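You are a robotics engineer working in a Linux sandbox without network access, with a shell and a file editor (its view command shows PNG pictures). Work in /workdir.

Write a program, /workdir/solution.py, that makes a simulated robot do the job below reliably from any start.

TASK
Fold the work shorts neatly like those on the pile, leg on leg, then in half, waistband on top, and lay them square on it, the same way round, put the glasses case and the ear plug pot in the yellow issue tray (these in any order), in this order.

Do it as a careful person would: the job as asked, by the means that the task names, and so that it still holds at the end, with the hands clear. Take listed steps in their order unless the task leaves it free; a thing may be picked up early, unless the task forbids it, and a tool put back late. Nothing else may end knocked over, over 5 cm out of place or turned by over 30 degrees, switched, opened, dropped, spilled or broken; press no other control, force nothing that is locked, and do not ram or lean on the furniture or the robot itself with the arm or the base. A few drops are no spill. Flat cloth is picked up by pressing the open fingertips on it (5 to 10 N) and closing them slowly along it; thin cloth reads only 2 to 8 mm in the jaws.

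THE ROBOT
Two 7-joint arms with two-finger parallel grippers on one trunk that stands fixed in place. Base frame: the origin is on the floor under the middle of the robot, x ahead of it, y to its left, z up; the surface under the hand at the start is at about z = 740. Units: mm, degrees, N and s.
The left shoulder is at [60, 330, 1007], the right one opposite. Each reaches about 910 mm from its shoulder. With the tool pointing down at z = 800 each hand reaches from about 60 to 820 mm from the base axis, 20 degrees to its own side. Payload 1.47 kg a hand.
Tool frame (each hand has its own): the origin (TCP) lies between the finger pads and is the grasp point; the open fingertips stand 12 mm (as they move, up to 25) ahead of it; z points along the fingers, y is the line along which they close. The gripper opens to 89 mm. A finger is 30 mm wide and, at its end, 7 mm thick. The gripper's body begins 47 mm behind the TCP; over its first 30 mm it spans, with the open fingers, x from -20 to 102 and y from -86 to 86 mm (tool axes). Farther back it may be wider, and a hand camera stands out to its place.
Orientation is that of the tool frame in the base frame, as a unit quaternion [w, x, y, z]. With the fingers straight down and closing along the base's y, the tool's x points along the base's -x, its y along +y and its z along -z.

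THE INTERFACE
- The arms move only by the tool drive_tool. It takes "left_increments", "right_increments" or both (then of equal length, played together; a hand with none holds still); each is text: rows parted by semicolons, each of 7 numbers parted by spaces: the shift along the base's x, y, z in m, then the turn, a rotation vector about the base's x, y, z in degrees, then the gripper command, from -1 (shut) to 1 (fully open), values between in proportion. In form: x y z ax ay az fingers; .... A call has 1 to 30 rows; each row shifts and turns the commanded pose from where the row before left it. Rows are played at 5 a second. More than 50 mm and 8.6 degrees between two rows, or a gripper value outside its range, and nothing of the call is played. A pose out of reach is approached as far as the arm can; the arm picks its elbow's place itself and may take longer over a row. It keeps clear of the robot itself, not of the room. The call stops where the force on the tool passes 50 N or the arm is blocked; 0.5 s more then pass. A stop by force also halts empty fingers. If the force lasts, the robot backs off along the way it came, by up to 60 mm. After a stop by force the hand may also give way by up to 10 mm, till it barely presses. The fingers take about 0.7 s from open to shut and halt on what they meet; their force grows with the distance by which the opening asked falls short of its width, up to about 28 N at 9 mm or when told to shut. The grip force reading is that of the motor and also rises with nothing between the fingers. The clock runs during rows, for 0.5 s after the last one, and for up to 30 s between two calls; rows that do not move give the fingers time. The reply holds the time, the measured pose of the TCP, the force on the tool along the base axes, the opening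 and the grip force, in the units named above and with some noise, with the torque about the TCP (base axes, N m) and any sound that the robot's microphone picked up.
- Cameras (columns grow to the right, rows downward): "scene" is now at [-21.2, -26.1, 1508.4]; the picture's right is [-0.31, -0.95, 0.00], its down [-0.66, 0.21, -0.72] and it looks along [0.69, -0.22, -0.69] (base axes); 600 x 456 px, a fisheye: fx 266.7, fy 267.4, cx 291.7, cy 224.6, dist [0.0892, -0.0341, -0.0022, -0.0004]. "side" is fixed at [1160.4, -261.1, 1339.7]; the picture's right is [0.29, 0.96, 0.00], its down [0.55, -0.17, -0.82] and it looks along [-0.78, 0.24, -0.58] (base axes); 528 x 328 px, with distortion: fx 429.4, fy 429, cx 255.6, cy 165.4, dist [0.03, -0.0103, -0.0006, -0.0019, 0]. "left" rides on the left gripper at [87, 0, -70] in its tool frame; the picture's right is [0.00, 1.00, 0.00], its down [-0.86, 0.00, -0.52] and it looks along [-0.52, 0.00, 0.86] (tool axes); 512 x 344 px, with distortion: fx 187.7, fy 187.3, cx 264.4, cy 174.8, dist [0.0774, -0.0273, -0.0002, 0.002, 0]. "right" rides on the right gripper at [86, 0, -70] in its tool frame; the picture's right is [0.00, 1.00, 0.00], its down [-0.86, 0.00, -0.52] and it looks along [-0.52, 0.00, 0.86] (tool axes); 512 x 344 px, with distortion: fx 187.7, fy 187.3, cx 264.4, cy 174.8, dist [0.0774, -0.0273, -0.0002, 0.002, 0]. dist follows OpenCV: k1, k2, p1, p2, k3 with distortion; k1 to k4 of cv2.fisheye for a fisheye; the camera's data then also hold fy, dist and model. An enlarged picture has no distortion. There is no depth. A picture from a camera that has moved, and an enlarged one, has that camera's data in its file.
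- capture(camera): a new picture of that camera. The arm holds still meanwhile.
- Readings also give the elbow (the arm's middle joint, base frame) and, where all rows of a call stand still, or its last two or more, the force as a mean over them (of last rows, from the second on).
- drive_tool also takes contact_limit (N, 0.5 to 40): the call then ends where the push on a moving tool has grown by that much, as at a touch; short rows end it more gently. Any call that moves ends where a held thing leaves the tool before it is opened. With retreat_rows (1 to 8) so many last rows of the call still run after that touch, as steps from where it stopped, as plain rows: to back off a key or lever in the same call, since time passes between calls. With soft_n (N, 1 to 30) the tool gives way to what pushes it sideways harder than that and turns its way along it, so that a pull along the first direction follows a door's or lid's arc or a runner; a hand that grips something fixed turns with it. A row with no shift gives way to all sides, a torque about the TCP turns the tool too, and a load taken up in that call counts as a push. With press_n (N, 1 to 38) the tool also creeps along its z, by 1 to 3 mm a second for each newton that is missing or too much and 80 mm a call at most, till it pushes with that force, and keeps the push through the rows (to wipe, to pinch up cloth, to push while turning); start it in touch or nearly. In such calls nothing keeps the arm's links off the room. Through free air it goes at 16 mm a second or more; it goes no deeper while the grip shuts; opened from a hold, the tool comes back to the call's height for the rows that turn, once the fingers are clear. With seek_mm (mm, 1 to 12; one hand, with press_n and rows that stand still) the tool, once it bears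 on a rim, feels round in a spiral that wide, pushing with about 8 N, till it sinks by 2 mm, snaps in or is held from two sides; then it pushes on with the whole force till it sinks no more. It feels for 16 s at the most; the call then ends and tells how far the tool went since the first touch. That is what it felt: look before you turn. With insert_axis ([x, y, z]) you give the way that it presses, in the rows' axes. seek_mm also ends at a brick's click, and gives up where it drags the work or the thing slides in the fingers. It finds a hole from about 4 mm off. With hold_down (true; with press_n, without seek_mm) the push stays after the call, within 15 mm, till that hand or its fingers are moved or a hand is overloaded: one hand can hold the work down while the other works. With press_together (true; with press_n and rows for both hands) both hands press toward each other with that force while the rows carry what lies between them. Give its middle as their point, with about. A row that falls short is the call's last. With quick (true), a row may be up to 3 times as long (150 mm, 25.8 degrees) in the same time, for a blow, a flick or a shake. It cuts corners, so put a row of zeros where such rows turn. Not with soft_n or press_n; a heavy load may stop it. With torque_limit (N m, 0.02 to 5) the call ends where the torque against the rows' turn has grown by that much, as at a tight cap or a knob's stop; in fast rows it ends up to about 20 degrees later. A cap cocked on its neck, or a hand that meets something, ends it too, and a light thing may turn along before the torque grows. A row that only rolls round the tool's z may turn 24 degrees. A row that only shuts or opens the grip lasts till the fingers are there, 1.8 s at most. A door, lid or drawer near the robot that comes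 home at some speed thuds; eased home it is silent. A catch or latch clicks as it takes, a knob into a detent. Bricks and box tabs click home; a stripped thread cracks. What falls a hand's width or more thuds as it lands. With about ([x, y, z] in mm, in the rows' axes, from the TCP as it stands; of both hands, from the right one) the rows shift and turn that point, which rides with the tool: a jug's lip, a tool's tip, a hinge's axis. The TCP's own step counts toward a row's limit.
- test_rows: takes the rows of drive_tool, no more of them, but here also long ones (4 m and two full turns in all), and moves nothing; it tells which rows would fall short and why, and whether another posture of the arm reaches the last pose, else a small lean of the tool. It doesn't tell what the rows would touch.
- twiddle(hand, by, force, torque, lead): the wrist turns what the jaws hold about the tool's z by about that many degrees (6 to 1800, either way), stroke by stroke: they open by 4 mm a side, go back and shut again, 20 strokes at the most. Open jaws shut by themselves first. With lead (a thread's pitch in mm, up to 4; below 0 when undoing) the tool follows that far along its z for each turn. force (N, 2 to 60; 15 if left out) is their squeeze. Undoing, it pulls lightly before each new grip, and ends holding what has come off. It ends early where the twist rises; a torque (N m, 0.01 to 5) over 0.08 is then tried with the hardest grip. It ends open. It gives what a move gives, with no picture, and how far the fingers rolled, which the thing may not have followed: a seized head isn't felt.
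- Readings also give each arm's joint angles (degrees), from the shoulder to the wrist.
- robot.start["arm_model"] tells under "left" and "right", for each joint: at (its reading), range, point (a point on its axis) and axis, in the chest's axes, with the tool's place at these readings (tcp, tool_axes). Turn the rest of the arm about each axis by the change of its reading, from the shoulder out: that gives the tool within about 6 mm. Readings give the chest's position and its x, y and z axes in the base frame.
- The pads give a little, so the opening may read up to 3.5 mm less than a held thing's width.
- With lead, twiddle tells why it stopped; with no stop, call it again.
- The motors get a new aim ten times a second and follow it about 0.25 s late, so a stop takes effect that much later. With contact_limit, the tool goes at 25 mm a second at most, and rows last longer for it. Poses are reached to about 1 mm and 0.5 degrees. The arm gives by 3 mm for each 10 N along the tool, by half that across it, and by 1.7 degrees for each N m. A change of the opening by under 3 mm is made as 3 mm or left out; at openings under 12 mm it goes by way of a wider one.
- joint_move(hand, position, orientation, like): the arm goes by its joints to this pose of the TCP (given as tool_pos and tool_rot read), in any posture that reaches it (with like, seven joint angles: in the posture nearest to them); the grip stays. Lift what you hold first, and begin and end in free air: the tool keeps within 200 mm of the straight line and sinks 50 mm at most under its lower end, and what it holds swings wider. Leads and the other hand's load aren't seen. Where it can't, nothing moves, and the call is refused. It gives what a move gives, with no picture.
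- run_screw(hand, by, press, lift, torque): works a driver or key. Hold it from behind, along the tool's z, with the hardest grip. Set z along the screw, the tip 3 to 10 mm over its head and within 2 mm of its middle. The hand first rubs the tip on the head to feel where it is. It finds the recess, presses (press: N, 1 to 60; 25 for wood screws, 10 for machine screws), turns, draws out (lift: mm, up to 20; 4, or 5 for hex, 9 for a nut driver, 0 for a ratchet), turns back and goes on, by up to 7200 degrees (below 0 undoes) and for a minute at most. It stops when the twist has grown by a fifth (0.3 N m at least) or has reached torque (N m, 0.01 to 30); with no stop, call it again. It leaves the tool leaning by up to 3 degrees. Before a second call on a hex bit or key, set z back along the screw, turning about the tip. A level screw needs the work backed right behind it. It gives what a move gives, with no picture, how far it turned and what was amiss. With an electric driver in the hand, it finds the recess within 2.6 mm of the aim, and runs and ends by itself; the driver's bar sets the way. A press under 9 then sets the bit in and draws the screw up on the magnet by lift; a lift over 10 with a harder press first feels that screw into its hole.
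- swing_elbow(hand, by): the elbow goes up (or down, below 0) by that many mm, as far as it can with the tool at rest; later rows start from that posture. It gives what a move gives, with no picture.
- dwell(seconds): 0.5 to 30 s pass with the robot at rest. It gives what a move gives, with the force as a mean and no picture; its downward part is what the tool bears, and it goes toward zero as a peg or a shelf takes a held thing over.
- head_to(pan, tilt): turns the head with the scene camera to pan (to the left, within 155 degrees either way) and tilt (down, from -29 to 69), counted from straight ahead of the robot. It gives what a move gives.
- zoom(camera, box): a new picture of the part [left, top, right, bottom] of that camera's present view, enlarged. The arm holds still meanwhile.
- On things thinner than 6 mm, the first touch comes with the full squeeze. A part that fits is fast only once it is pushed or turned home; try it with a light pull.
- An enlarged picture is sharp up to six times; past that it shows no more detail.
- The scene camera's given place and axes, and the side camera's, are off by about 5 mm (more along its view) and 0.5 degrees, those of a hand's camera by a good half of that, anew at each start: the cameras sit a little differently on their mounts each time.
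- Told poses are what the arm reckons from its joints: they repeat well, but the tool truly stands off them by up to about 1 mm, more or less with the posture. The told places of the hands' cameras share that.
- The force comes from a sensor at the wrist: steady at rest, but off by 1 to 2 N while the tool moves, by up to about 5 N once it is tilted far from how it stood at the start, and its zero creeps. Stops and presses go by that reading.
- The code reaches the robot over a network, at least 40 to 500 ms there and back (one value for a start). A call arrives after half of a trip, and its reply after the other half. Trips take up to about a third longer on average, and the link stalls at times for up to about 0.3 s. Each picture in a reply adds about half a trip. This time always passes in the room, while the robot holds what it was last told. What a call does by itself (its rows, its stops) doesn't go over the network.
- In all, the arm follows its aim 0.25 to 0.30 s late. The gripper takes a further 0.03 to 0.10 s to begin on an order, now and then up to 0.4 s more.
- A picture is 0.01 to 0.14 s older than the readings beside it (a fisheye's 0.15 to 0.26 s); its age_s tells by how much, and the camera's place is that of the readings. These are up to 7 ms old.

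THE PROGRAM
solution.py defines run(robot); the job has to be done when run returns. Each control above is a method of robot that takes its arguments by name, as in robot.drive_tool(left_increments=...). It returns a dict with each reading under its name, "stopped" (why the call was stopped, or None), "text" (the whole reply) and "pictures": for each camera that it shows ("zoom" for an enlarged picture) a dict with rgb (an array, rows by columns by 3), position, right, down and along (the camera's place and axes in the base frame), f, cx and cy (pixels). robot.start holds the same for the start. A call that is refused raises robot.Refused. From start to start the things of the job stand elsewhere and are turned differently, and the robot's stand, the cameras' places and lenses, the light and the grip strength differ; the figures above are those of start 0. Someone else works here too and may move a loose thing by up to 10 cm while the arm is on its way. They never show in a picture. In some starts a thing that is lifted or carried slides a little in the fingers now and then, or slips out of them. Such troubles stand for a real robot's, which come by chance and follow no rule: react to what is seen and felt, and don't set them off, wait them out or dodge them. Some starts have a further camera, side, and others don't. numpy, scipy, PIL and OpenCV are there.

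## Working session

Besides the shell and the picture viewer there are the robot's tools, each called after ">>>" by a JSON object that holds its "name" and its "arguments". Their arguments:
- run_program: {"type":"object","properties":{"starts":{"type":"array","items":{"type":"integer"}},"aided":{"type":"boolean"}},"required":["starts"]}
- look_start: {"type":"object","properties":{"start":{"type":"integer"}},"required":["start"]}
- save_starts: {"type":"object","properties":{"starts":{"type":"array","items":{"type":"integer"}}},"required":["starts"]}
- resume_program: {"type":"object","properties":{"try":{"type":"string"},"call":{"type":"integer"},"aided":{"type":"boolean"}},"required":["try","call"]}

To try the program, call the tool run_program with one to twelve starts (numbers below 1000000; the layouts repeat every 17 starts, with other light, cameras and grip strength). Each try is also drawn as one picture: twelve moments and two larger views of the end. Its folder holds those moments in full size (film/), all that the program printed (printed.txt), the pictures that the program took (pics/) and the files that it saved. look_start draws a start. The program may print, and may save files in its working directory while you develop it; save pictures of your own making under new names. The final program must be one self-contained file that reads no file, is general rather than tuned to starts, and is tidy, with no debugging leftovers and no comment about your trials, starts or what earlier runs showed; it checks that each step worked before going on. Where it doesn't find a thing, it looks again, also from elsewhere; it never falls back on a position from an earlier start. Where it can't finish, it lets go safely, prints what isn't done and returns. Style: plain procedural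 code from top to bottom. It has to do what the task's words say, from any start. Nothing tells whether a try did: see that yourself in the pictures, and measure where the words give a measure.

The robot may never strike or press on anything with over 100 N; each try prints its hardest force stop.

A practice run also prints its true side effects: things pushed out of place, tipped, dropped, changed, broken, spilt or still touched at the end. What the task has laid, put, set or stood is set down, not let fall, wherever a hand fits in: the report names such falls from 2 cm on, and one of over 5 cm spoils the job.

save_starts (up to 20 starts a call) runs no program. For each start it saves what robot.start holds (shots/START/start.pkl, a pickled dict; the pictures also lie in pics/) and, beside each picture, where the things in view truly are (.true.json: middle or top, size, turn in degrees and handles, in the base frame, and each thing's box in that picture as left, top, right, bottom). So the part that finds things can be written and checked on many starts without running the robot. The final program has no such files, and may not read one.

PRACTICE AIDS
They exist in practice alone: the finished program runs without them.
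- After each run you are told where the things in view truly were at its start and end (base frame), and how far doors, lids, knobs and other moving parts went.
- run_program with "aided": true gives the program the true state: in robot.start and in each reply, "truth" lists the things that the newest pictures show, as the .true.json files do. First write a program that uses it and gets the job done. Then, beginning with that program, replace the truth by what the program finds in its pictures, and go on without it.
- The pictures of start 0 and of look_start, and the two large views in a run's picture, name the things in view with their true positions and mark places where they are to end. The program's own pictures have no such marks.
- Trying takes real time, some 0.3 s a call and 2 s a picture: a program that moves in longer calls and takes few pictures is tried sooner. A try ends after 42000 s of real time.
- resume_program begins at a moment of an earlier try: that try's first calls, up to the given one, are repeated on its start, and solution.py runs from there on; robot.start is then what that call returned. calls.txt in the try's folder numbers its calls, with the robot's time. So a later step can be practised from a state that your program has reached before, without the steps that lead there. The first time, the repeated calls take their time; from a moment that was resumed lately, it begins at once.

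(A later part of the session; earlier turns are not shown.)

```bash
cd /workdir; cat runs/008*/log.txt | sed 's/\.0\b//g; s/F \[[^]]*\] gap [0-9.]* gf [0-9.]* //'
```

```text
O [ 400. -355.    0.]
dry pinch lean 61 l t 11.7 tip [443, -356, 777] j [69, 77, 20, 42, -88, 72, 112]
dry pinch lean 19 r t 19.7 tip [866, -354, 777] j [-4, 71, 5, 39, -4, 50, 0]
lifted l t 22.8 tip [444, -169, 1029] j [-20, 57, 88, 93, -22, 57, 35]
lifted r t 22.8 tip [834, -353, 973] j [-2, 48, 0, 50, 0, 60, 23]
over l t 26.9 tip [390, -420, 1053] j [30, 66, 72, 49, -24, 49, 38]
over r t 26.9 tip [779, -601, 1008] j [-20, 46, -2, 49, 1, 63, 4]
half l t 31.4 tip [443, -263, 933] j [8, 52, 64, 81, -30, 50, 54]
half r t 31.4 tip [863, -356, 905] j [0, 56, -2, 48, -5, 53, 15]
laid l t 36.3 tip [391, -92, 785] j [-24, 48, 58, 138, -39, -6, 56]
laid r t 36.3 tip [821, -92, 787] j [31, 67, -15, 49, -18, 46, 37]
look r t 41.5 tip [719, -209, 1089] j [16, 30, -7, 57, 0, 79, 10]
dry pinch lean 0 r t 46.9 tip [577, -326, 777] j [17, 23, -17, 117, 10, 41, 83]
dry pinch lean 11 l t 48.9 tip [577, -103, 778] j [-6, 72, 72, 78, -63, 66, -24]
hang l t 54.5 tip [802, -102, 1046] j [7, 66, 70, 42, -71, 51, -40]
hang r t 54.5 tip [798, -326, 1045] j [9, 40, -17, 52, 13, 69, 85]
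laid2 l t 61 tip [500, -103, 790] j [-9, 49, 64, 120, -115, 51, 37]
laid2 r t 61 tip [501, -326, 790] j [7, 11, -6, 165, -1, -36, 92]
look l t 66.3 tip [600, -44, 1080] j [2, 51, 76, 46, -46, 97, -9]
[([543, -360], 238), ([700, -398], 275), ([729, -528], 278), ([741, -668], 277), ([724, -804], 270), ([652, -917], 256), ([502, -955], 229)]
drag r t 70.9 tip [720, -482, 795] j [-66, 72, 70, 82, -44, 53, 36]
drag r t 75.4 tip [741, -715, 835] j [-62, 79, 69, 45, -39, 61, 11]
drag r t 78.6 tip [684, -884, 820] j [-74, 85, 69, 48, -42, 41, 8]
drag r t 81.8 tip [502, -955, 821] j [-86, 77, 65, 48, -38, 63, 34]
look r t 88.3 tip [659, -836, 1060] j [-67, 55, 66, 47, -56, 68, -3]
O [ 250. -355.    0.]
dry pinch lean 6 l t 12 tip [285, -355, 764] j [64, 68, 25, 44, -32, 71, 84]
dry pinch lean 0 r t 18.5 tip [706, -355, 774] j [-2, 45, -1, 79, 0, 56, -2]
lifted l t 21.1 tip [286, -171, 1031] j [-41, 26, 103, 122, 18, 40, 20]
lifted r t 21.1 tip [674, -353, 975] j [2, 29, -6, 72, 3, 79, 21]
  short left 13 aim [ 248. -402. 1070.] at [250, -389.4, 1067.2] [31.9, 41.7, 54, 77.9, 3.8, 37.1, 39]
over l t 24.4 tip [242, -407, 1051] j [32, 42, 54, 78, 4, 37, 39]
over r t 24.4 tip [630, -601, 1006] j [-26, 34, 1, 59, -1, 87, 0]
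half l t 29.3 tip [293, -264, 933] j [20, 23, 48, 108, 4, 32, 47]
half r t 29.3 tip [713, -359, 905] j [-5, 41, 7, 65, -10, 76, 16]
laid l t 34.8 tip [241, -92, 786] j [-16, 43, 74, 160, 16, -30, 23]
laid r t 34.8 tip [670, -91, 787] j [29, 62, 2, 49, -23, 83, 36]
look r t 42.2 tip [571, -209, 1090] j [14, -4, 1, 102, -4, 68, 16]
dry pinch lean 0 r t 46.8 tip [428, -326, 777] j [0, -1, 1, 150, 0, 31, 91]
dry pinch lean 11 l t 48.7 tip [426, -103, 779] j [55, 53, -22, 68, -148, -57, 116]
  short left 199 aim [ 642.  -97. 1068.] at [442.3, -95.7, 1061.4] [51, 52.5, -28.4, 22.3, -151, -90.1, 130.8]
  short right 199 aim [ 641. -326. 1068.] at [442.1, -326.9, 1075.4] [-0.8, -27.1, 0.9, 127.7, 0.7, 69.3, 90.2]
hang l t 51.8 tip [446, -102, 1038] j [51, 52, -28, 22, -151, -90, 131]
hang r t 51.8 tip [446, -327, 1051] j [-1, -27, 1, 128, 1, 69, 90]
  short left 201 aim [334. -97. 808.] at [380.8, -95.2, 1003.5] [75.5, 26.6, -34.6, 78.5, -160.6, -59.4, 129.2]
  short right 215 aim [ 334. -326.  809.] at [396.5, -326.1, 1014.8] [-0.8, -39.9, 1.3, 147.5, 0.9, 58.1, 90.1]
laid2 l t 54.4 tip [386, -102, 980] j [76, 27, -35, 78, -161, -59, 129]
laid2 r t 54.4 tip [403, -326, 991] j [-1, -40, 1, 148, 1, 58, 90]
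  short left 42 aim [ 450.  -39. 1105.] at [408.7, -47, 1101] [54.1, 41.3, -29.6, 36.8, -154, -94.9, 148]
look l t 58.9 tip [411, -52, 1077] j [54, 41, -30, 37, -154, -95, 148]
[([446, -360], 238), ([602, -398], 275), ([608, -530], 274), ([598, -670], 270), ([564, -803], 264), ([487, -911], 251), ([352, -955], 229)]
drag r t 64.9 tip [607, -484, 795] j [103, -43, -124, 115, -9, 33, 16]
drag r t 68.6 tip [589, -716, 836] j [100, -54, -130, 80, -10, 58, 7]
drag r t 71.7 tip [518, -880, 820] j [101, -67, -136, 50, -11, 69, 4]
drag r t 74.9 tip [353, -955, 820] j [78, -55, -137, 77, -5, 51, 13]
look r t 80.4 tip [511, -834, 1061] j [107, -44, -129, 48, -31, 88, -17]
```

```bash
cd /workdir; echo ------; cat dev/base.py; echo ------; cat dev/e5.py
```

```text
------
import numpy as np, cv2
from scipy.spatial.transform import Rotation as Rot

S = {}
def print(*a, **k):
    with open('log.txt', 'a') as f: f.write(' '.join(str(v) for v in a) + '\n')
GRIP = {"left": 1.0, "right": 1.0}
DOWN = Rot.from_quat([0, 1, 0, 0])
SH = {"left": np.array([60, 330, 1007.]), "right": np.array([60, -330, 1007.])}
L, R = "left", "right"
def keep(r):
    S.update({k: v for k, v in r.items() if k != "pictures"})
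    return r
def pos(h): return np.array(S[h + "_tool_pos"], float)
def rot(h):
    w, x, y, z = S[h + "_tool_rot"]
    return Rot.from_quat([x, y, z, w])
def tip(h): return pos(h) + rot(h).apply([0, 0, 25])
def way(az): return np.array([np.cos(np.radians(az)), np.sin(np.radians(az)), 0])
def ori(yaw, lean=(0, 0)):
    return Rot.from_rotvec(np.radians([lean[1], -lean[0], 0])) * Rot.from_euler("z", yaw, degrees=True) * DOWN
def stretch(h, P, Q):
    z = Q.apply([0, 0, 1]); d = np.array(P) - 272 * z - SH[h]; a = d @ z
    return np.hypot(a, np.linalg.norm(d - a * z) - 76)
def aim(h, P, yaw, lean=(0, 0), along=None, far=634, most=60):
    P = np.array(P, float); out = (P - SH[h])[:2]; out /= np.linalg.norm(out)
    if along is not None: out = way(along)[:2] * np.sign(way(along)[:2] @ out)
    for e in range(0, 90):
        l = np.array(lean, float)[:2] + e * out; Q = ori(yaw, l)
        if stretch(h, P, Q) < far or (e and np.linalg.norm(l) > most): break
    return (P - Q.apply([0, 0, 25]), Q)
def text(rs): return "; ".join(" ".join("%.5f" % v for v in r) for r in rs)
def move(robot, left=(), right=(), step=40, turn=8, **kw):
    paths = {h: list(w) for h, w in ((L, left), (R, right)) if len(w)}
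    cur = {h: (pos(h), rot(h)) for h in paths}; out = {h: [] for h in paths}
    for i in range(max(map(len, paths.values()))):
        d = {}
        for h, w in paths.items():
            t = w[min(i, len(w) - 1)]
            if not isinstance(t, tuple): t = (t, cur[h][1])
            d[h] = (np.array(t[0], float) - cur[h][0], np.degrees((t[1] * cur[h][1].inv()).as_rotvec())); cur[h] = (np.array(t[0], float), t[1])
        n = int(max([1] + [max(np.ceil(np.linalg.norm(a) / step), np.ceil(np.linalg.norm(b) / turn)) for a, b in d.values()]))
        for h in d: out[h] += [[*(d[h][0] / n / 1000), *(d[h][1] / n), GRIP[h]]] * n
    for i in range(0, max(map(len, out.values())), 30):
        r = keep(robot.drive_tool(**{h + "_increments": text(o[i:i + 30]) for h, o in out.items()}, **kw))
        if r["stopped"]: break
    if "contact_limit" not in kw:
        if r["stopped"]: print("STOP", r["stopped"][:90])
        for h in paths:
            e = np.linalg.norm(pos(h) - cur[h][0])
            if e > 8: print("  short", h, round(e), "aim", cur[h][0].round(), "at", S[h + "_tool_pos"], S[h + "_joint angles"])
    return r
def fingers(robot, h, g, n=1, hold=0, **kw):
    rs = [[0] * 6 + [v] for v in np.linspace(GRIP[h], g, n + 1)[1:]] + [[0] * 6 + [g]] * hold
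    GRIP[h] = g
    return keep(robot.drive_tool(**{h + "_increments": text(rs)}, **kw))
def say(tag, *hs):
    for h in hs: print(tag, h[0], "t", S["t"], "tip", tip(h).round().astype(int).tolist(), "F", S[h + "_contact_force"], "gap", S[h + "_finger_gap"], "gf", S[h + "_finger_force"], "j", [round(a) for a in S[h + "_joint angles"]])
def truth(r, name="blue work shorts"):
    for a in r.get("truth") or []:
        if a["name"] == name: return a
def quat(q):
    x, y, z, w = q.as_quat(); return [float(w), float(x), float(y), float(z)]
def home(robot, h, P, Q):
    az = np.degrees(np.arctan2(P[1] - SH[h][1], P[0] - 60)) * (1 if h == R else -1)
    keep(robot.joint_move(hand=h, position=[float(v) for v in P], orientation=quat(Q), like=[float(az), 0, 0, 110, 0, 70, 0]))
def opening(mm): return mm / 44.5 - 1
DRY = False
def pinch(robot, h, P, yaw, mm, lean=(0, 0), n=7, over=True):
    GRIP[h] = opening(mm)
    T, Q = aim(h, P, yaw, lean, along=yaw)
    z, x = Q.apply([0, 0, 1]), Q.apply([1, 0, 0])
    T = T + z * (12 * (mm / 89) ** 2.5) + np.sign(x[2]) * x * min(10, 50 * abs(x[2]))
    if DRY:
        move(robot, **{h: [(T + [0, 0, 80], Q), (T + [0, 0, 30], Q)]}); say("dry pinch lean %d" % np.degrees(np.arccos(-z[2])), h); return
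    move(robot, **{h: [(T + [0, 0, 60], Q)] * over + [(T + [0, 0, 14], Q), (T + [0, 0, 14], Q)]})
    move(robot, **{h: [T + [0, 0, -14]]}, step=5, contact_limit=3)
    fingers(robot, h, GRIP[h], 1, 0, press_n=n)
    fingers(robot, h, -1, max(4, int(mm / 8)), 0, press_n=n); say("pinched lean %d" % np.degrees(np.arccos(-z[2])), h)
def shot(robot, *cams):
    if DRY: return
    t = None
    for c in cams:
        try: r = robot.capture(camera=c)
        except robot.Refused: continue
        t = truth(r) or t
    if t: print("  own", t["own_corners"], "neck", t["neck"], "c", t["centre"], "top", t["top_z"], "open", t["lies_open"])
    return t
def project(p, P):
    d = np.asarray(P, float) - p['position']
    x = d @ p['right']; y = d @ p['down']; z = d @ p['along']
    k = p.get('dist'); m = p.get('model')
    if m == 'fisheye':
        r = np.hypot(x, y) + 1e-9; t = np.arctan2(r, z); t2 = t * t
        s = t * (1 + t2 * (k[0] + t2 * (k[1] + t2 * (k[2] + t2 * k[3])))) / r
        u, v = x * s, y * s; ok = t < 1.25
    else:
        ok = z > 1; z = np.maximum(z, 1); u, v = x / z, y / z
        if k is not None:
            r2 = u * u + v * v; ok &= r2 < 3.0; s = 1 + r2 * (k[0] + r2 * (k[1] + r2 * k[4]))
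            u, v = u * s + 2 * k[2] * u * v + k[3] * (r2 + 2 * u * u), v * s + k[2] * (r2 + 2 * v * v) + 2 * k[3] * u * v
    return np.where(ok, p['cx'] + p['f'] * u, -1e4), np.where(ok, p['cy'] + p.get('fy', p['f']) * v, -1e4)
def cloth_points(p, z, near):
    X, Y = np.meshgrid(np.arange(100, 1100, 2.), np.arange(-1100, 400, 2.), indexing="ij")
    u, v = project(p, np.stack([X, Y, X * 0 + z], -1))
    im = cv2.remap(p["rgb"], u.astype("f"), v.astype("f"), cv2.INTER_LINEAR).astype(int)
    m = ((im[..., 2] - im[..., 1] > 3) & (im[..., 2] - im[..., 0] > 12)).astype("uint8")
    m = cv2.morphologyEx(cv2.morphologyEx(m, cv2.MORPH_OPEN, np.ones((3, 3))), cv2.MORPH_CLOSE, np.ones((3, 3)))
    n, lab = cv2.connectedComponents(m)
    k = lab[np.unravel_index(np.argmin(np.hypot(X - near[0], Y - near[1]) + 1e4 * (m == 0)), m.shape)]
    return np.stack([X[lab == k], Y[lab == k]], -1)
------
def line(H, phi, span, zN, leanL, leanR):
    N = H + span * way(-phi); N[2] = zN
    side = way(-90 - phi)
    return aim(L, H, 180 - phi, leanL * side), aim(R, N, 180 - phi, leanR * side)
def fold1(robot, O, V):
    up = 30 * DRY
    H = O + [28, 0, 745]
    pinch(robot, L, H, 180, 89)
    if not DRY:
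        move(robot, left=[pos(L) + [0, 0, 12]])
        pinch(robot, L, H, 180, V.get("hgap", 60), over=False)
    shot(robot, L)
    H = tip(L)
    dy = max(0, -150 - H[1])
    if dy > 10:
        move(robot, left=[pos(L) + [0, 0, 20], aim(L, H + [0, dy * 0.9, dy * 0.8], 180, (0, -30))], step=25)
    t = shot(robot, "scene", "side")
    N = O + [455, 0, 745]; yaw = 180
    if t:
        e = np.array(t["own_corners"][3]) - t["own_corners"][2]; az = np.degrees(np.arctan2(e[1], e[0])) - 90
        N = np.array(t["neck"]) - 25 * way(az); N[2] = 745; yaw = 180 + az
    span = 430
    pinch(robot, R, N, yaw, 45)
    shot(robot, R)
    H, N = tip(L), tip(R)
    yf = min(O[1] + 255, -40); xf = O[0] - 10
    phi0 = V.get("phi0", 25); run = V.get("run", 330)
    ph = np.linspace(phi0, 0, 9); d = np.array([way(90 - a) for a in (ph[1:] + ph[:-1]) / 2]) * run / 8
    Hs = np.vstack([[0, 0, 0], np.cumsum(d, 0)]); Hs += np.array([xf, yf - Hs[-1][1], 0])
    zH = 742 + np.array([262, 236, 215, 190, 160, 125, 88, 50, 14]) + up
    zN = 742 + np.array([215, 195, 178, 158, 133, 104, 74, 43, 14]) + up
    Hs[:, 2] = zH
    path = [line(Hs[i], ph[i], span, zN[i], [50, 45, 40, 35, 30, 30, 35, 40, 45][i], [0, 0, 0, 0, 5, 10, 15, 20, 25][i]) for i in range(9)]
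    cur = np.degrees(-np.arctan2(N[1] - H[1], N[0] - H[0]))
    a = line(np.array([H[0], H[1], max(H[2], 830)]), cur, min(span, np.linalg.norm((N - H)[:2])), 830, 25, 0)
    b = line(np.array([H[0], H[1], 1030]), max(cur, phi0), span, 975, 45, 0)
    c = line(Hs[0] + [0, 0, 20], phi0, span, zN[0] + 20, 50, 0)
    move(robot, [a[0], b[0]], [a[1], b[1]], step=30); say("lifted", L, R)
    move(robot, [c[0], c[0], c[0]], [c[1]], step=25); say("over", L, R)
    shot(robot, "side")
    move(robot, [p[0] for p in path[:5]], [p[1] for p in path[:5]], step=22); say("half", L, R)
    shot(robot, "side")
    e = line(np.array([xf, yf + 8, 756 + up]), 0, span, 756 + up, 45, 25)
    move(robot, [p[0] for p in path[5:]] + [e[0]], [p[1] for p in path[5:]] + [e[1]], step=22); say("laid", L, R)
    shot(robot, "side")
    GRIP.update(left=opening(28), right=opening(28))
    move(robot, [pos(L)] * 2 + [pos(L) + [0, 35, 12], pos(L) + [0, 70, 80]], [pos(R)] * 2 + [pos(R) + [-10, 30, 12], pos(R) + [-30, 30, 80]], step=20)
    return xf, yf
def fold2(robot, O, V, xf, yf):
    up = 30 * DRY
    move(robot, [aim(L, [400, 250, 1000], 150)], [aim(R, [xf + 330, yf - 110, 1090], 180, (15, 0))])
    say("look", R)
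    xw, yl, yr = xf + 455, yf + 30, yf - 250
    if not DRY:
        pts = cloth_points(robot.capture(camera=R)["pictures"][R], 750, [xf + 200, yf - 100]); shot(robot, "side")
        top = pts[(pts[:, 1] < yf - 20) & (pts[:, 1] > yf - 120)]; xw = np.percentile(top[:, 0], 99.7)
        band = pts[abs(pts[:, 0] - (xw - 268)) < 20]; yl, yr = band[:, 1].max(), band[:, 1].min()
        print("piece", xw, yl, yr, "near", pts[:, 0].min())
    P1 = np.array([xw - 268, yl - 22, 750]); P2 = np.array([xw - 268, yr + 24, 750])
    move(robot, [aim(L, P1 + [0, 100, 150], 100, (0, -12))], [aim(R, P2 + [0, -30, 150], 90)])
    pinch(robot, R, P2, 90, V.get("cgap", 55), n=V.get("cn", 9)); shot(robot, R)
    pinch(robot, L, P1, 90, V.get("cgap", 55), (0, -12), n=V.get("cn", 9)); shot(robot, L)
    P1, P2 = tip(L), tip(R); w = P1[1] - P2[1]
    def both(x, z, lean):
        return aim(L, [x, P1[1], z + up], 90, (lean, -15)), aim(R, [x, P2[1], z + up], 90, (lean, 0))
    xe = O[0] + 100
    path = [both(P1[0], 800, 0), both(P1[0] + 20, 1020, 10), both(xe + 300, 1015, 20)]
    move(robot, [p[0] for p in path], [p[1] for p in path], step=25); say("hang", L, R)
    shot(robot, "side")
    path = [both(xe + 300 - 37.5 * i, 742 + z, l) for i, (z, l) in enumerate(zip([262, 236, 215, 190, 160, 125, 88, 50, 18], [20, 20, 20, 20, 25, 30, 35, 40, 40]))]
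    move(robot, [p[0] for p in path], [p[1] for p in path], step=20); say("laid2", L, R)
    shot(robot, "side")
    GRIP[L] = opening(36)
    move(robot, left=[pos(L)] * 2 + [pos(L) + [-40, 10, 15], pos(L) + [-60, 30, 90]], step=20)
    move(robot, left=[aim(L, [O[0] + 200, P1[1] + 60, 1080], 120, (0, -10))]); say("look", L)
    shot(robot, L, "side")
def transfer(robot, O, V):
    up = 30 * DRY
    from scipy.interpolate import CubicHermiteSpline
    P = tip(R); Lt = 250; az0 = 225
    G = O + [80 + 22, -600, 0]; az1 = 229
    a0 = P - Lt * way(az0); a1 = G - Lt * way(az1)
    d = np.linalg.norm((a1 - a0)[:2])
    sp = CubicHermiteSpline([0, 1], [a0[:2], a1[:2]], [way(275)[:2] * d, way(az1)[:2] * d * 0.8])
    pts = [(a0 + Lt * way(a), a) for a in np.linspace(az0, 275, 5)[1:-1]]
    for s in np.linspace(0, 1, 16):
        v = sp(s, 1); a = np.degrees(np.arctan2(v[1], v[0])) % 360
        pts.append((np.r_[sp(s), 0] + Lt * way(a), a))
    path = []
    for p, a in pts:
        z = np.interp(p[1] - O[1], [-520, -420, -300, -180], [790, 805, 805, 765]) + up
        path.append(aim(R, [p[0], p[1], z], 90 + a - az0, 30 * way(a - az0)))
    print([(p.round().astype(int).tolist()[:2], round(a)) for p, a in pts[::3]])
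    for seg in (path[:6], path[6:11], path[11:15], path[15:]):
        move(robot, right=seg, step=20); say("drag", R)
        shot(robot, "scene", "side")
    GRIP[R] = opening(36)
    move(robot, right=[pos(R)] * 2 + [pos(R) + [-40, 10, 15], pos(R) + [-60, 30, 90]], step=20)
    move(robot, right=[aim(R, O + [260, -480, 1060], 160, (10, -5))]); say("look", R)
    shot(robot, R, "scene")
def run(robot):
    keep(robot.start); V = {}
    sh = truth(robot.start)
    O = np.array([sh["own_corners"][0][0], sh["centre"][1], 0.0]); print("O", O)
    home(robot, R, [400, -650, 1050], ori(150))
    home(robot, L, [450, 150, 1050], ori(180))
    xf, yf = fold1(robot, O, V)
    fold2(robot, O, V, xf, yf)
    transfer(robot, O, V)
```

```bash
cd /workdir; cat dev/lib.py; echo -----; cat dev/kin.py; echo -----; cat dev/mont.py; ls dev runs shots; ls runs/007*
```

```text
import pickle,json,numpy as np,cv2
def load(i): return pickle.load(open(f'/workdir/shots/{i}/start.pkl','rb'))
def loadpic(path):
    p=json.load(open(path[:-4]+'.json'))
    p={k:(np.array(v) if isinstance(v,list) else v) for k,v in p.items()}
    p['rgb']=cv2.imread(path)[:,:,::-1].copy()
    return p
def project(p,P):
    d=np.asarray(P,float)-p['position']
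    x=d@p['right'];y=d@p['down'];z=d@p['along']
    k=p.get('dist');m=p.get('model')
    if m=='fisheye':
        r=np.hypot(x,y)+1e-9;t=np.arctan2(r,z);t2=t*t
        s=t*(1+t2*(k[0]+t2*(k[1]+t2*(k[2]+t2*k[3]))))/r
        u,v=x*s,y*s;ok=t<1.25
    else:
        ok=z>1;z=np.maximum(z,1);u,v=x/z,y/z
        if k is not None:
            r2=u*u+v*v;ok&=r2<3.0;s=1+r2*(k[0]+r2*(k[1]+r2*k[4]))
            u,v=u*s+2*k[2]*u*v+k[3]*(r2+2*u*u),v*s+k[2]*(r2+2*v*v)+2*k[3]*u*v
    return np.where(ok,p['cx']+p['f']*u,-1e4),np.where(ok,p['cy']+p.get('fy',p['f'])*v,-1e4)
def top(p,z,x0,x1,y0,y1,res=1.0,grid=50):
    xs=np.arange(x1,x0,-res);ys=np.arange(y1,y0,-res)
    X,Y=np.meshgrid(xs,ys,indexing='ij')
    u,v=project(p,np.stack([X,Y,np.full_like(X,z,dtype=float)],-1))
    im=cv2.remap(p['rgb'],u.astype('f'),v.astype('f'),cv2.INTER_CUBIC)[:,:,::-1].copy()
    if grid:
        for x in range(int(np.ceil(x0/grid))*grid,int(x1),grid):
            r=int((x1-x)/res);cv2.putText(im,str(x),(0,r+4),0,.4,(255,255,255),1)
            for y in range(int(np.ceil(y0/grid))*grid,int(y1),grid):
                cv2.circle(im,(int((y1-y)/res),r),1,(255,255,255),-1)
        for y in range(int(np.ceil(y0/grid))*grid,int(y1),grid):
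            cv2.putText(im,str(y),(int((y1-y)/res)-15,12),0,.4,(255,255,255),1)
    return im
-----
import numpy as np,pickle
from scipy.spatial.transform import Rotation as Rot
from scipy.optimize import least_squares
st=pickle.load(open('/workdir/shots/0/start.pkl','rb'));AM=st['arm_model']
def fk(h,q):
    m=AM[h];R=np.eye(3);t=np.array([0,0,1007.]);pts=[]
    for a,p,d in zip(m['axis'],m['point'],np.radians(np.array(q)-m['at'])):
        p=np.array(p);pts.append(R@p+t);r=Rot.from_rotvec(np.array(a)*d).as_matrix()
        t=t+R@(p-r@p);R=R@r
    return R@m['tcp']+t,R@np.array(m['tool_axes']).T,np.array(pts)
DOWN = Rot.from_quat([0, 1, 0, 0])
def ori(yaw=0, lean=0, toward=0):
    t = np.radians(toward)
    return Rot.from_rotvec(np.radians(lean) * np.array([np.sin(t), -np.cos(t), 0])) * Rot.from_euler("z", yaw, degrees=True) * DOWN
def ik(h,P,Q,q0=None):
    m=AM[h];lo,hi=np.array(m['range']).T
    if q0 is None:
        az=np.degrees(np.arctan2(P[1]-m['point'][0][1],P[0]-60));q0=np.array([az*(1 if h=='right' else -1),-20,0,90,0,70,0.])
    def f(q):
        p,R,_=fk(h,q);return np.r_[p-P,200*(Rot.from_matrix(R)*Q.inv()).as_rotvec(),0.003*(q-q0)*[.1,.1,1,.1,1,.1,.1]]
    r=least_squares(f,np.clip(q0,lo+4,hi-4),bounds=(lo+3,hi-3))
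    return r.x,np.linalg.norm(r.fun[:6])
if __name__=='__main__':
    np.set_printoptions(precision=0,suppress=True,linewidth=150)
    for h in ('left','right'):
        p,R,pts=fk(h,[0]*7);print(h,p,R.round(2).tolist());print(pts)
    for h,P,Q in [('right',[500,-330,1000],ori(180)),('left',[500,330,1000],ori(180)),('right',[500,-330,765],ori(180)),('right',[760,-330,765],ori(180))]+[('right',[865,-355,765],ori(180,l)) for l in (15,25,35,45)]+[('right',[865,-70,765],ori(180,l)) for l in (35,45,55)]+[('left',[410,-355,765],ori(180,l)) for l in (25,35,45,55)]:
        q,e=ik(h,np.array(P),Q);print(h,P,q,round(e,1),fk(h,q)[2][[3,4]].ravel())
-----
import sys,glob,cv2,numpy as np
# usage: mont.py run_prefix filter cols width
d=sorted(glob.glob(f'/workdir/runs/{sys.argv[1]}')) or sorted(glob.glob(f'/workdir/runs/{sys.argv[1]}*'))
fs=[]
for dd in d:
    for pat in sys.argv[2].split(','): fs+=glob.glob(f'{dd}/pics/*{pat}*.png')
fs=sorted(set(f for f in fs if '/000_' not in f))
cols=int(sys.argv[3]) if len(sys.argv)>3 else 3; W=int(sys.argv[4]) if len(sys.argv)>4 else 512
H=int(W*0.68);ims=[]
for f in fs:
    im=cv2.imread(f);s=min(W/im.shape[1],H/im.shape[0]);im=cv2.resize(im,None,fx=s,fy=s,interpolation=cv2.INTER_AREA)
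    c=np.zeros((H,W,3),'uint8');c[:im.shape[0],:im.shape[1]]=im[:H,:W]
    cv2.putText(c,f.split('/')[-3][:3]+' '+f.split('/')[-1][:-4],(3,16),0,.5,(0,255,255),1);ims.append(c)
while len(ims)%cols: ims.append(ims[0]*0)
cv2.imwrite('/workdir/pics/a.png',np.vstack([np.hstack(ims[i:i+cols]) for i in range(0,len(ims),cols)]))
print(len(fs))
dev:
base.py
e1.py
e2.py
e3.py
e4.py
e5.py
kin.py
lib.py
mont.py

runs:
002_start1
003_start1
004_start1
005_start1
005_start12
005_start14
006_start1
006_start12
006_start14
007_start1
008_start12
008_start14

shots:
0
1
10
11
12
13
14
15
16
2
3
4
5
6
7
8
9
calls.txt
film
film.png
log.txt
pics
printed.txt
solution.py
```

View /workdir/start0/pics/000_scene.png

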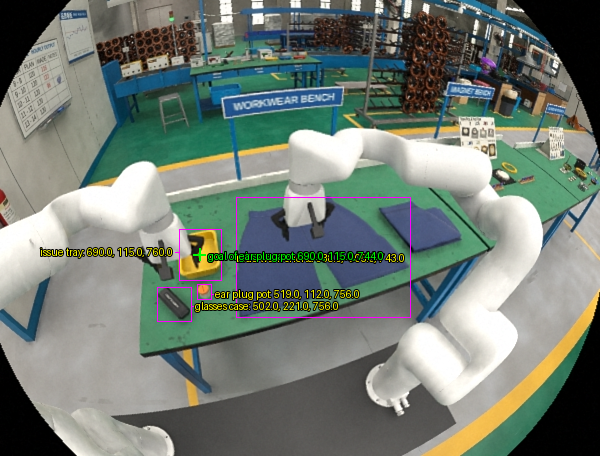

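View /workdir/start0/pics/000_side.png

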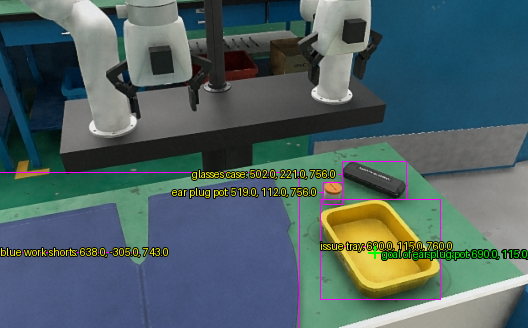

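View /workdir/runs/007_start1/film.png

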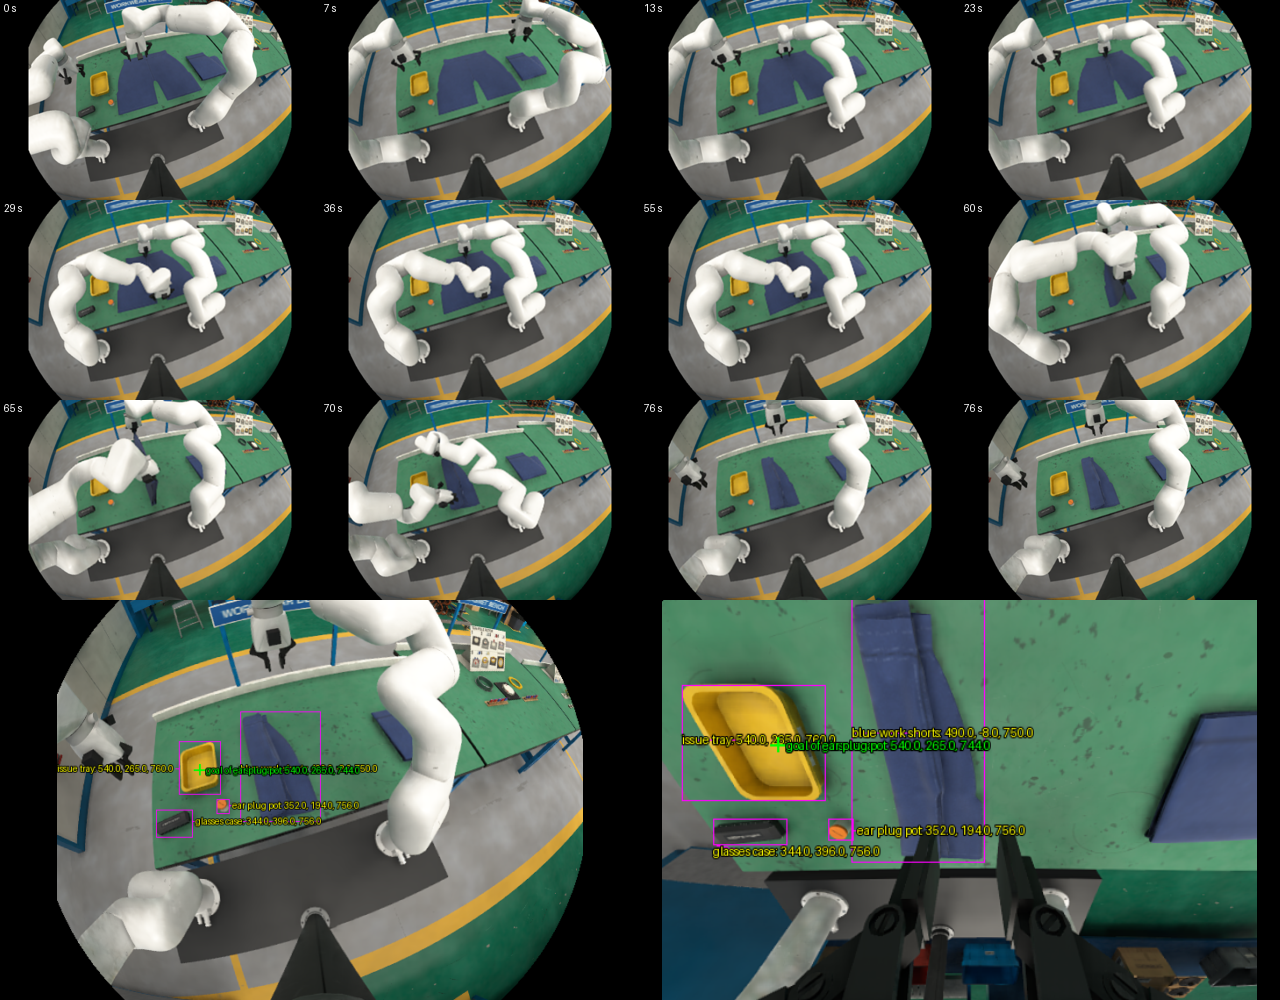

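```bash
cd /workdir; cat runs/007_start1/log.txt; cat runs/008_start14/log.txt; ls runs/007_start1/pics | grep png
```

```text
start t 37.2 [280.2, -156.6, 766.2] F [0.5, 0.4, 6.3] gap 0.0 gf 23.1 stop 
  own [[245.0, 127.0, 744.0], [251.0, -440.0, 744.0], [732.0, -327.0, 745.0], [728.0, 19.0, 750.0]] neck [728.0, -154.0, 766.0] c [490.0, -155.0, 743.0] top 771.0 open 0.95
touch t 42.8 [280.4, -156.7, 758.7] F [0.6, -0.2, 1.4] gap 79.9 gf 0.6 stop stopped in row 8 (left hand): the force on the tool changed 
half t 46.2 [281.7, -158.3, 766.3] F [1.1, 0.8, 9.1] gap 43.2 gf 2.2 stop 
  own [[235.0, 105.0, 744.0], [244.0, -424.0, 744.0], [729.0, -327.0, 745.0], [722.0, 19.0, 750.0]] neck [728.0, -154.0, 766.0] c [487.0, -155.0, 744.0] top 776.0 open 0.91
pinched t 54.8 [281.1, -157.2, 767.6] F [0.1, 0.5, 7.3] gap 8.8 gf 5.7 stop 
  own [[226.0, 86.0, 745.0], [237.0, -411.0, 744.0], [725.0, -328.0, 745.0], [716.0, 20.0, 750.0]] neck [728.0, -154.0, 766.0] c [484.0, -157.0, 744.0] top 783.0 open 0.89
  own [[229.0, 75.0, 744.0], [238.0, -395.0, 744.0], [724.0, -306.0, 745.0], [718.0, -2.0, 750.0]] neck [728.0, -154.0, 825.0] c [484.0, -155.0, 757.0] top 827.0 open 0.81
mid t 59.8 [281.0, -157.3, 966.1] F [2.0, -0.1, -1.5] gap 4.0 gf 24.8 stop 
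mid t 59.8 [704.7, -156.0, 970.2] F [-1.6, 1.0, -1.3] gap 6.5 gf 6.1 stop 
  own [[239.0, -57.0, 742.0], [246.0, -261.0, 743.0], [727.0, -173.0, 775.0], [723.0, -133.0, 775.0]] neck [729.0, -154.0, 967.0] c [489.0, -155.0, 847.0] top 971.0 open 0.26
top t 62.5 [281.5, -197.4, 1118.4] F [2.1, -1.0, -2.3] gap 4.0 gf 24.7 stop 
top t 62.5 [705.8, -195.3, 1121.7] F [-1.3, 0.8, -1.5] gap 6.5 gf 5.5 stop 
  own [[236.0, -187.0, 851.0], [240.0, -215.0, 850.0], [727.0, -214.0, 926.0], [724.0, -185.0, 925.0]] neck [730.0, -193.0, 1119.0] c [490.0, -198.0, 997.0] top 1125.0 open 0.09
  own [[237.0, -97.0, 759.0], [241.0, -125.0, 759.0], [728.0, -120.0, 836.0], [724.0, -92.0, 834.0]] neck [731.0, -93.0, 1028.0] c [490.0, -103.0, 907.0] top 1034.0 open 0.1
short left 71 [61.1, -13.3, -6.8, 161.3, 76.1, 14.5, -18.1] head pan, tilt: [-17.9, 64.8]
short right 83 [40.7, 74.5, -9.4, 24.5, -23.2, 80.5, 37.7] head pan, tilt: [-17.9, 64.8]
low t 68.2 [280.7, 33.4, 836.3] F [2.0, -1.3, -1.3] gap 4.0 gf 24.9 stop 
low t 68.2 [705.3, 28.2, 849.6] F [-1.0, 1.0, -0.4] gap 6.5 gf 5.7 stop 
  own [[240.0, -97.0, 741.0], [242.0, -134.0, 742.0], [724.0, -48.0, 759.0], [722.0, -35.0, 745.0]] neck [729.0, 28.0, 845.0] c [489.0, -2.0, 766.0] top 845.0 open 0.32
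short left 93 [58.5, -17.4, -6.2, 163.7, 68.7, 15.8, -12.3] head pan, tilt: [-17.9, 64.8]
short right 103 [41.6, 74.0, -13.1, 25.4, -19.7, 80.0, 36.7] head pan, tilt: [-17.9, 64.8]
  own [[240.0, -96.0, 741.0], [243.0, -133.0, 742.0], [725.0, -48.0, 758.0], [723.0, -36.0, 745.0]] neck [738.0, -20.0, 769.0] c [490.0, -8.0, 750.0] top 776.0 open 0.34
O [ 250. -355.    0.]
dry pinch lean 6 l t 12.0 tip [285, -355, 764] F [-0.3, 0.2, 0.7] gap 88.8 gf 0.1 j [64, 68, 25, 44, -32, 71, 84]
dry pinch lean 0 r t 18.5 tip [706, -355, 774] F [0.2, -0.3, 0.3] gap 45.2 gf 0.1 j [-2, 45, -1, 79, 0, 56, -2]
lifted l t 21.1 tip [286, -171, 1031] F [0.1, -1.7, 0.0] gap 88.8 gf 0.0 j [-41, 26, 103, 122, 18, 40, 20]
lifted r t 21.1 tip [674, -353, 975] F [-0.1, -0.1, -0.1] gap 45.2 gf 0.0 j [2, 29, -6, 72, 3, 79, 21]
  short left 13 aim [ 248. -402. 1070.] at [250.0, -389.4, 1067.2] [31.9, 41.7, 54.0, 77.9, 3.8, 37.1, 39.0]
over l t 24.4 tip [242, -407, 1051] F [0.1, -1.8, -0.4] gap 88.8 gf 0.0 j [32, 42, 54, 78, 4, 37, 39]
over r t 24.4 tip [630, -601, 1006] F [0.0, 0.3, -0.3] gap 45.2 gf 0.1 j [-26, 34, 1, 59, -1, 87, 0]
half l t 29.3 tip [293, -264, 933] F [0.2, -1.1, -0.1] gap 88.8 gf 0.2 j [20, 23, 48, 108, 4, 32, 47]
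half r t 29.3 tip [713, -359, 905] F [0.1, 0.6, -0.1] gap 45.2 gf 0.1 j [-5, 41, 7, 65, -10, 76, 16]
laid l t 34.8 tip [241, -92, 786] F [0.3, -1.4, -0.2] gap 88.8 gf 0.1 j [-16, 43, 74, 160, 16, -30, 23]
laid r t 34.8 tip [670, -91, 787] F [0.1, 0.3, -0.5] gap 45.2 gf 0.1 j [29, 62, 2, 49, -23, 83, 36]
look r t 42.2 tip [571, -209, 1090] F [0.0, -0.1, -0.1] gap 28.5 gf 0.1 j [14, -4, 1, 102, -4, 68, 16]
dry pinch lean 0 r t 46.8 tip [428, -326, 777] F [0.0, 0.0, 0.0] gap 55.2 gf 0.0 j [0, -1, 1, 150, 0, 31, 91]
dry pinch lean 11 l t 48.7 tip [426, -103, 779] F [0.0, 0.1, 0.1] gap 54.8 gf 0.0 j [55, 53, -22, 68, -148, -57, 116]
  short left 199 aim [ 642.  -97. 1068.] at [442.3, -95.7, 1061.4] [51.0, 52.5, -28.4, 22.3, -151.0, -90.1, 130.8]
  short right 199 aim [ 641. -326. 1068.] at [442.1, -326.9, 1075.4] [-0.8, -27.1, 0.9, 127.7, 0.7, 69.3, 90.2]
hang l t 51.8 tip [446, -102, 1038] F [0.3, -0.1, -0.3] gap 54.8 gf 0.1 j [51, 52, -28, 22, -151, -90, 131]
hang r t 51.8 tip [446, -327, 1051] F [0.1, 0.0, -0.3] gap 55.2 gf 0.1 j [-1, -27, 1, 128, 1, 69, 90]
  short left 201 aim [334. -97. 808.] at [380.8, -95.2, 1003.5] [75.5, 26.6, -34.6, 78.5, -160.6, -59.4, 129.2]
  short right 215 aim [ 334. -326.  809.] at [396.5, -326.1, 1014.8] [-0.8, -39.9, 1.3, 147.5, 0.9, 58.1, 90.1]
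laid2 l t 54.4 tip [386, -102, 980] F [0.1, 0.0, -0.1] gap 54.8 gf 0.1 j [76, 27, -35, 78, -161, -59, 129]
laid2 r t 54.4 tip [403, -326, 991] F [-0.5, 0.0, 0.0] gap 55.2 gf 0.0 j [-1, -40, 1, 148, 1, 58, 90]
  short left 42 aim [ 450.  -39. 1105.] at [408.7, -47.0, 1101.0] [54.1, 41.3, -29.6, 36.8, -154.0, -94.9, 148.0]
look l t 58.9 tip [411, -52, 1077] F [0.1, -0.2, -0.2] gap 36.0 gf 0.2 j [54, 41, -30, 37, -154, -95, 148]
[([446, -360], 238), ([602, -398], 275), ([608, -530], 274), ([598, -670], 270), ([564, -803], 264), ([487, -911], 251), ([352, -955], 229)]
drag r t 64.9 tip [607, -484, 795] F [0.2, 0.1, -0.1] gap 55.2 gf 0.0 j [103, -43, -124, 115, -9, 33, 16]
drag r t 68.6 tip [589, -716, 836] F [0.2, -0.4, -0.3] gap 55.2 gf 0.0 j [100, -54, -130, 80, -10, 58, 7]
drag r t 71.7 tip [518, -880, 820] F [0.1, 0.1, -0.6] gap 55.2 gf 0.1 j [101, -67, -136, 50, -11, 69, 4]
drag r t 74.9 tip [353, -955, 820] F [-0.1, -0.3, -0.6] gap 55.2 gf 0.0 j [78, -55, -137, 77, -5, 51, 13]
look r t 80.4 tip [511, -834, 1061] F [0.2, 0.2, 0.2] gap 36.5 gf 0.0 j [107, -44, -129, 48, -31, 88, -17]
019_side.png
022_left.png
027_left.png
030_left.png
032_left.png
033_side.png
036_side.png
038_side.png
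041_side.png
043_side.png
048_right.png
049_side.png
```

```bash
cd /workdir; ls pics; grep -l "folded work shorts" runs/*/pics/*.json shots/*/pics/*.json 2>/dev/null | head; ls runs/002_start1/pics runs/003_start1/pics | grep png
```

```text
a.png
m0.png
m1.png
m2.png
t1.png
000_left.png
000_right.png
000_scene.png
000_side.png
000_left.png
000_right.png
000_scene.png
000_side.png
002_right.png
005_right.png
007_right.png
```

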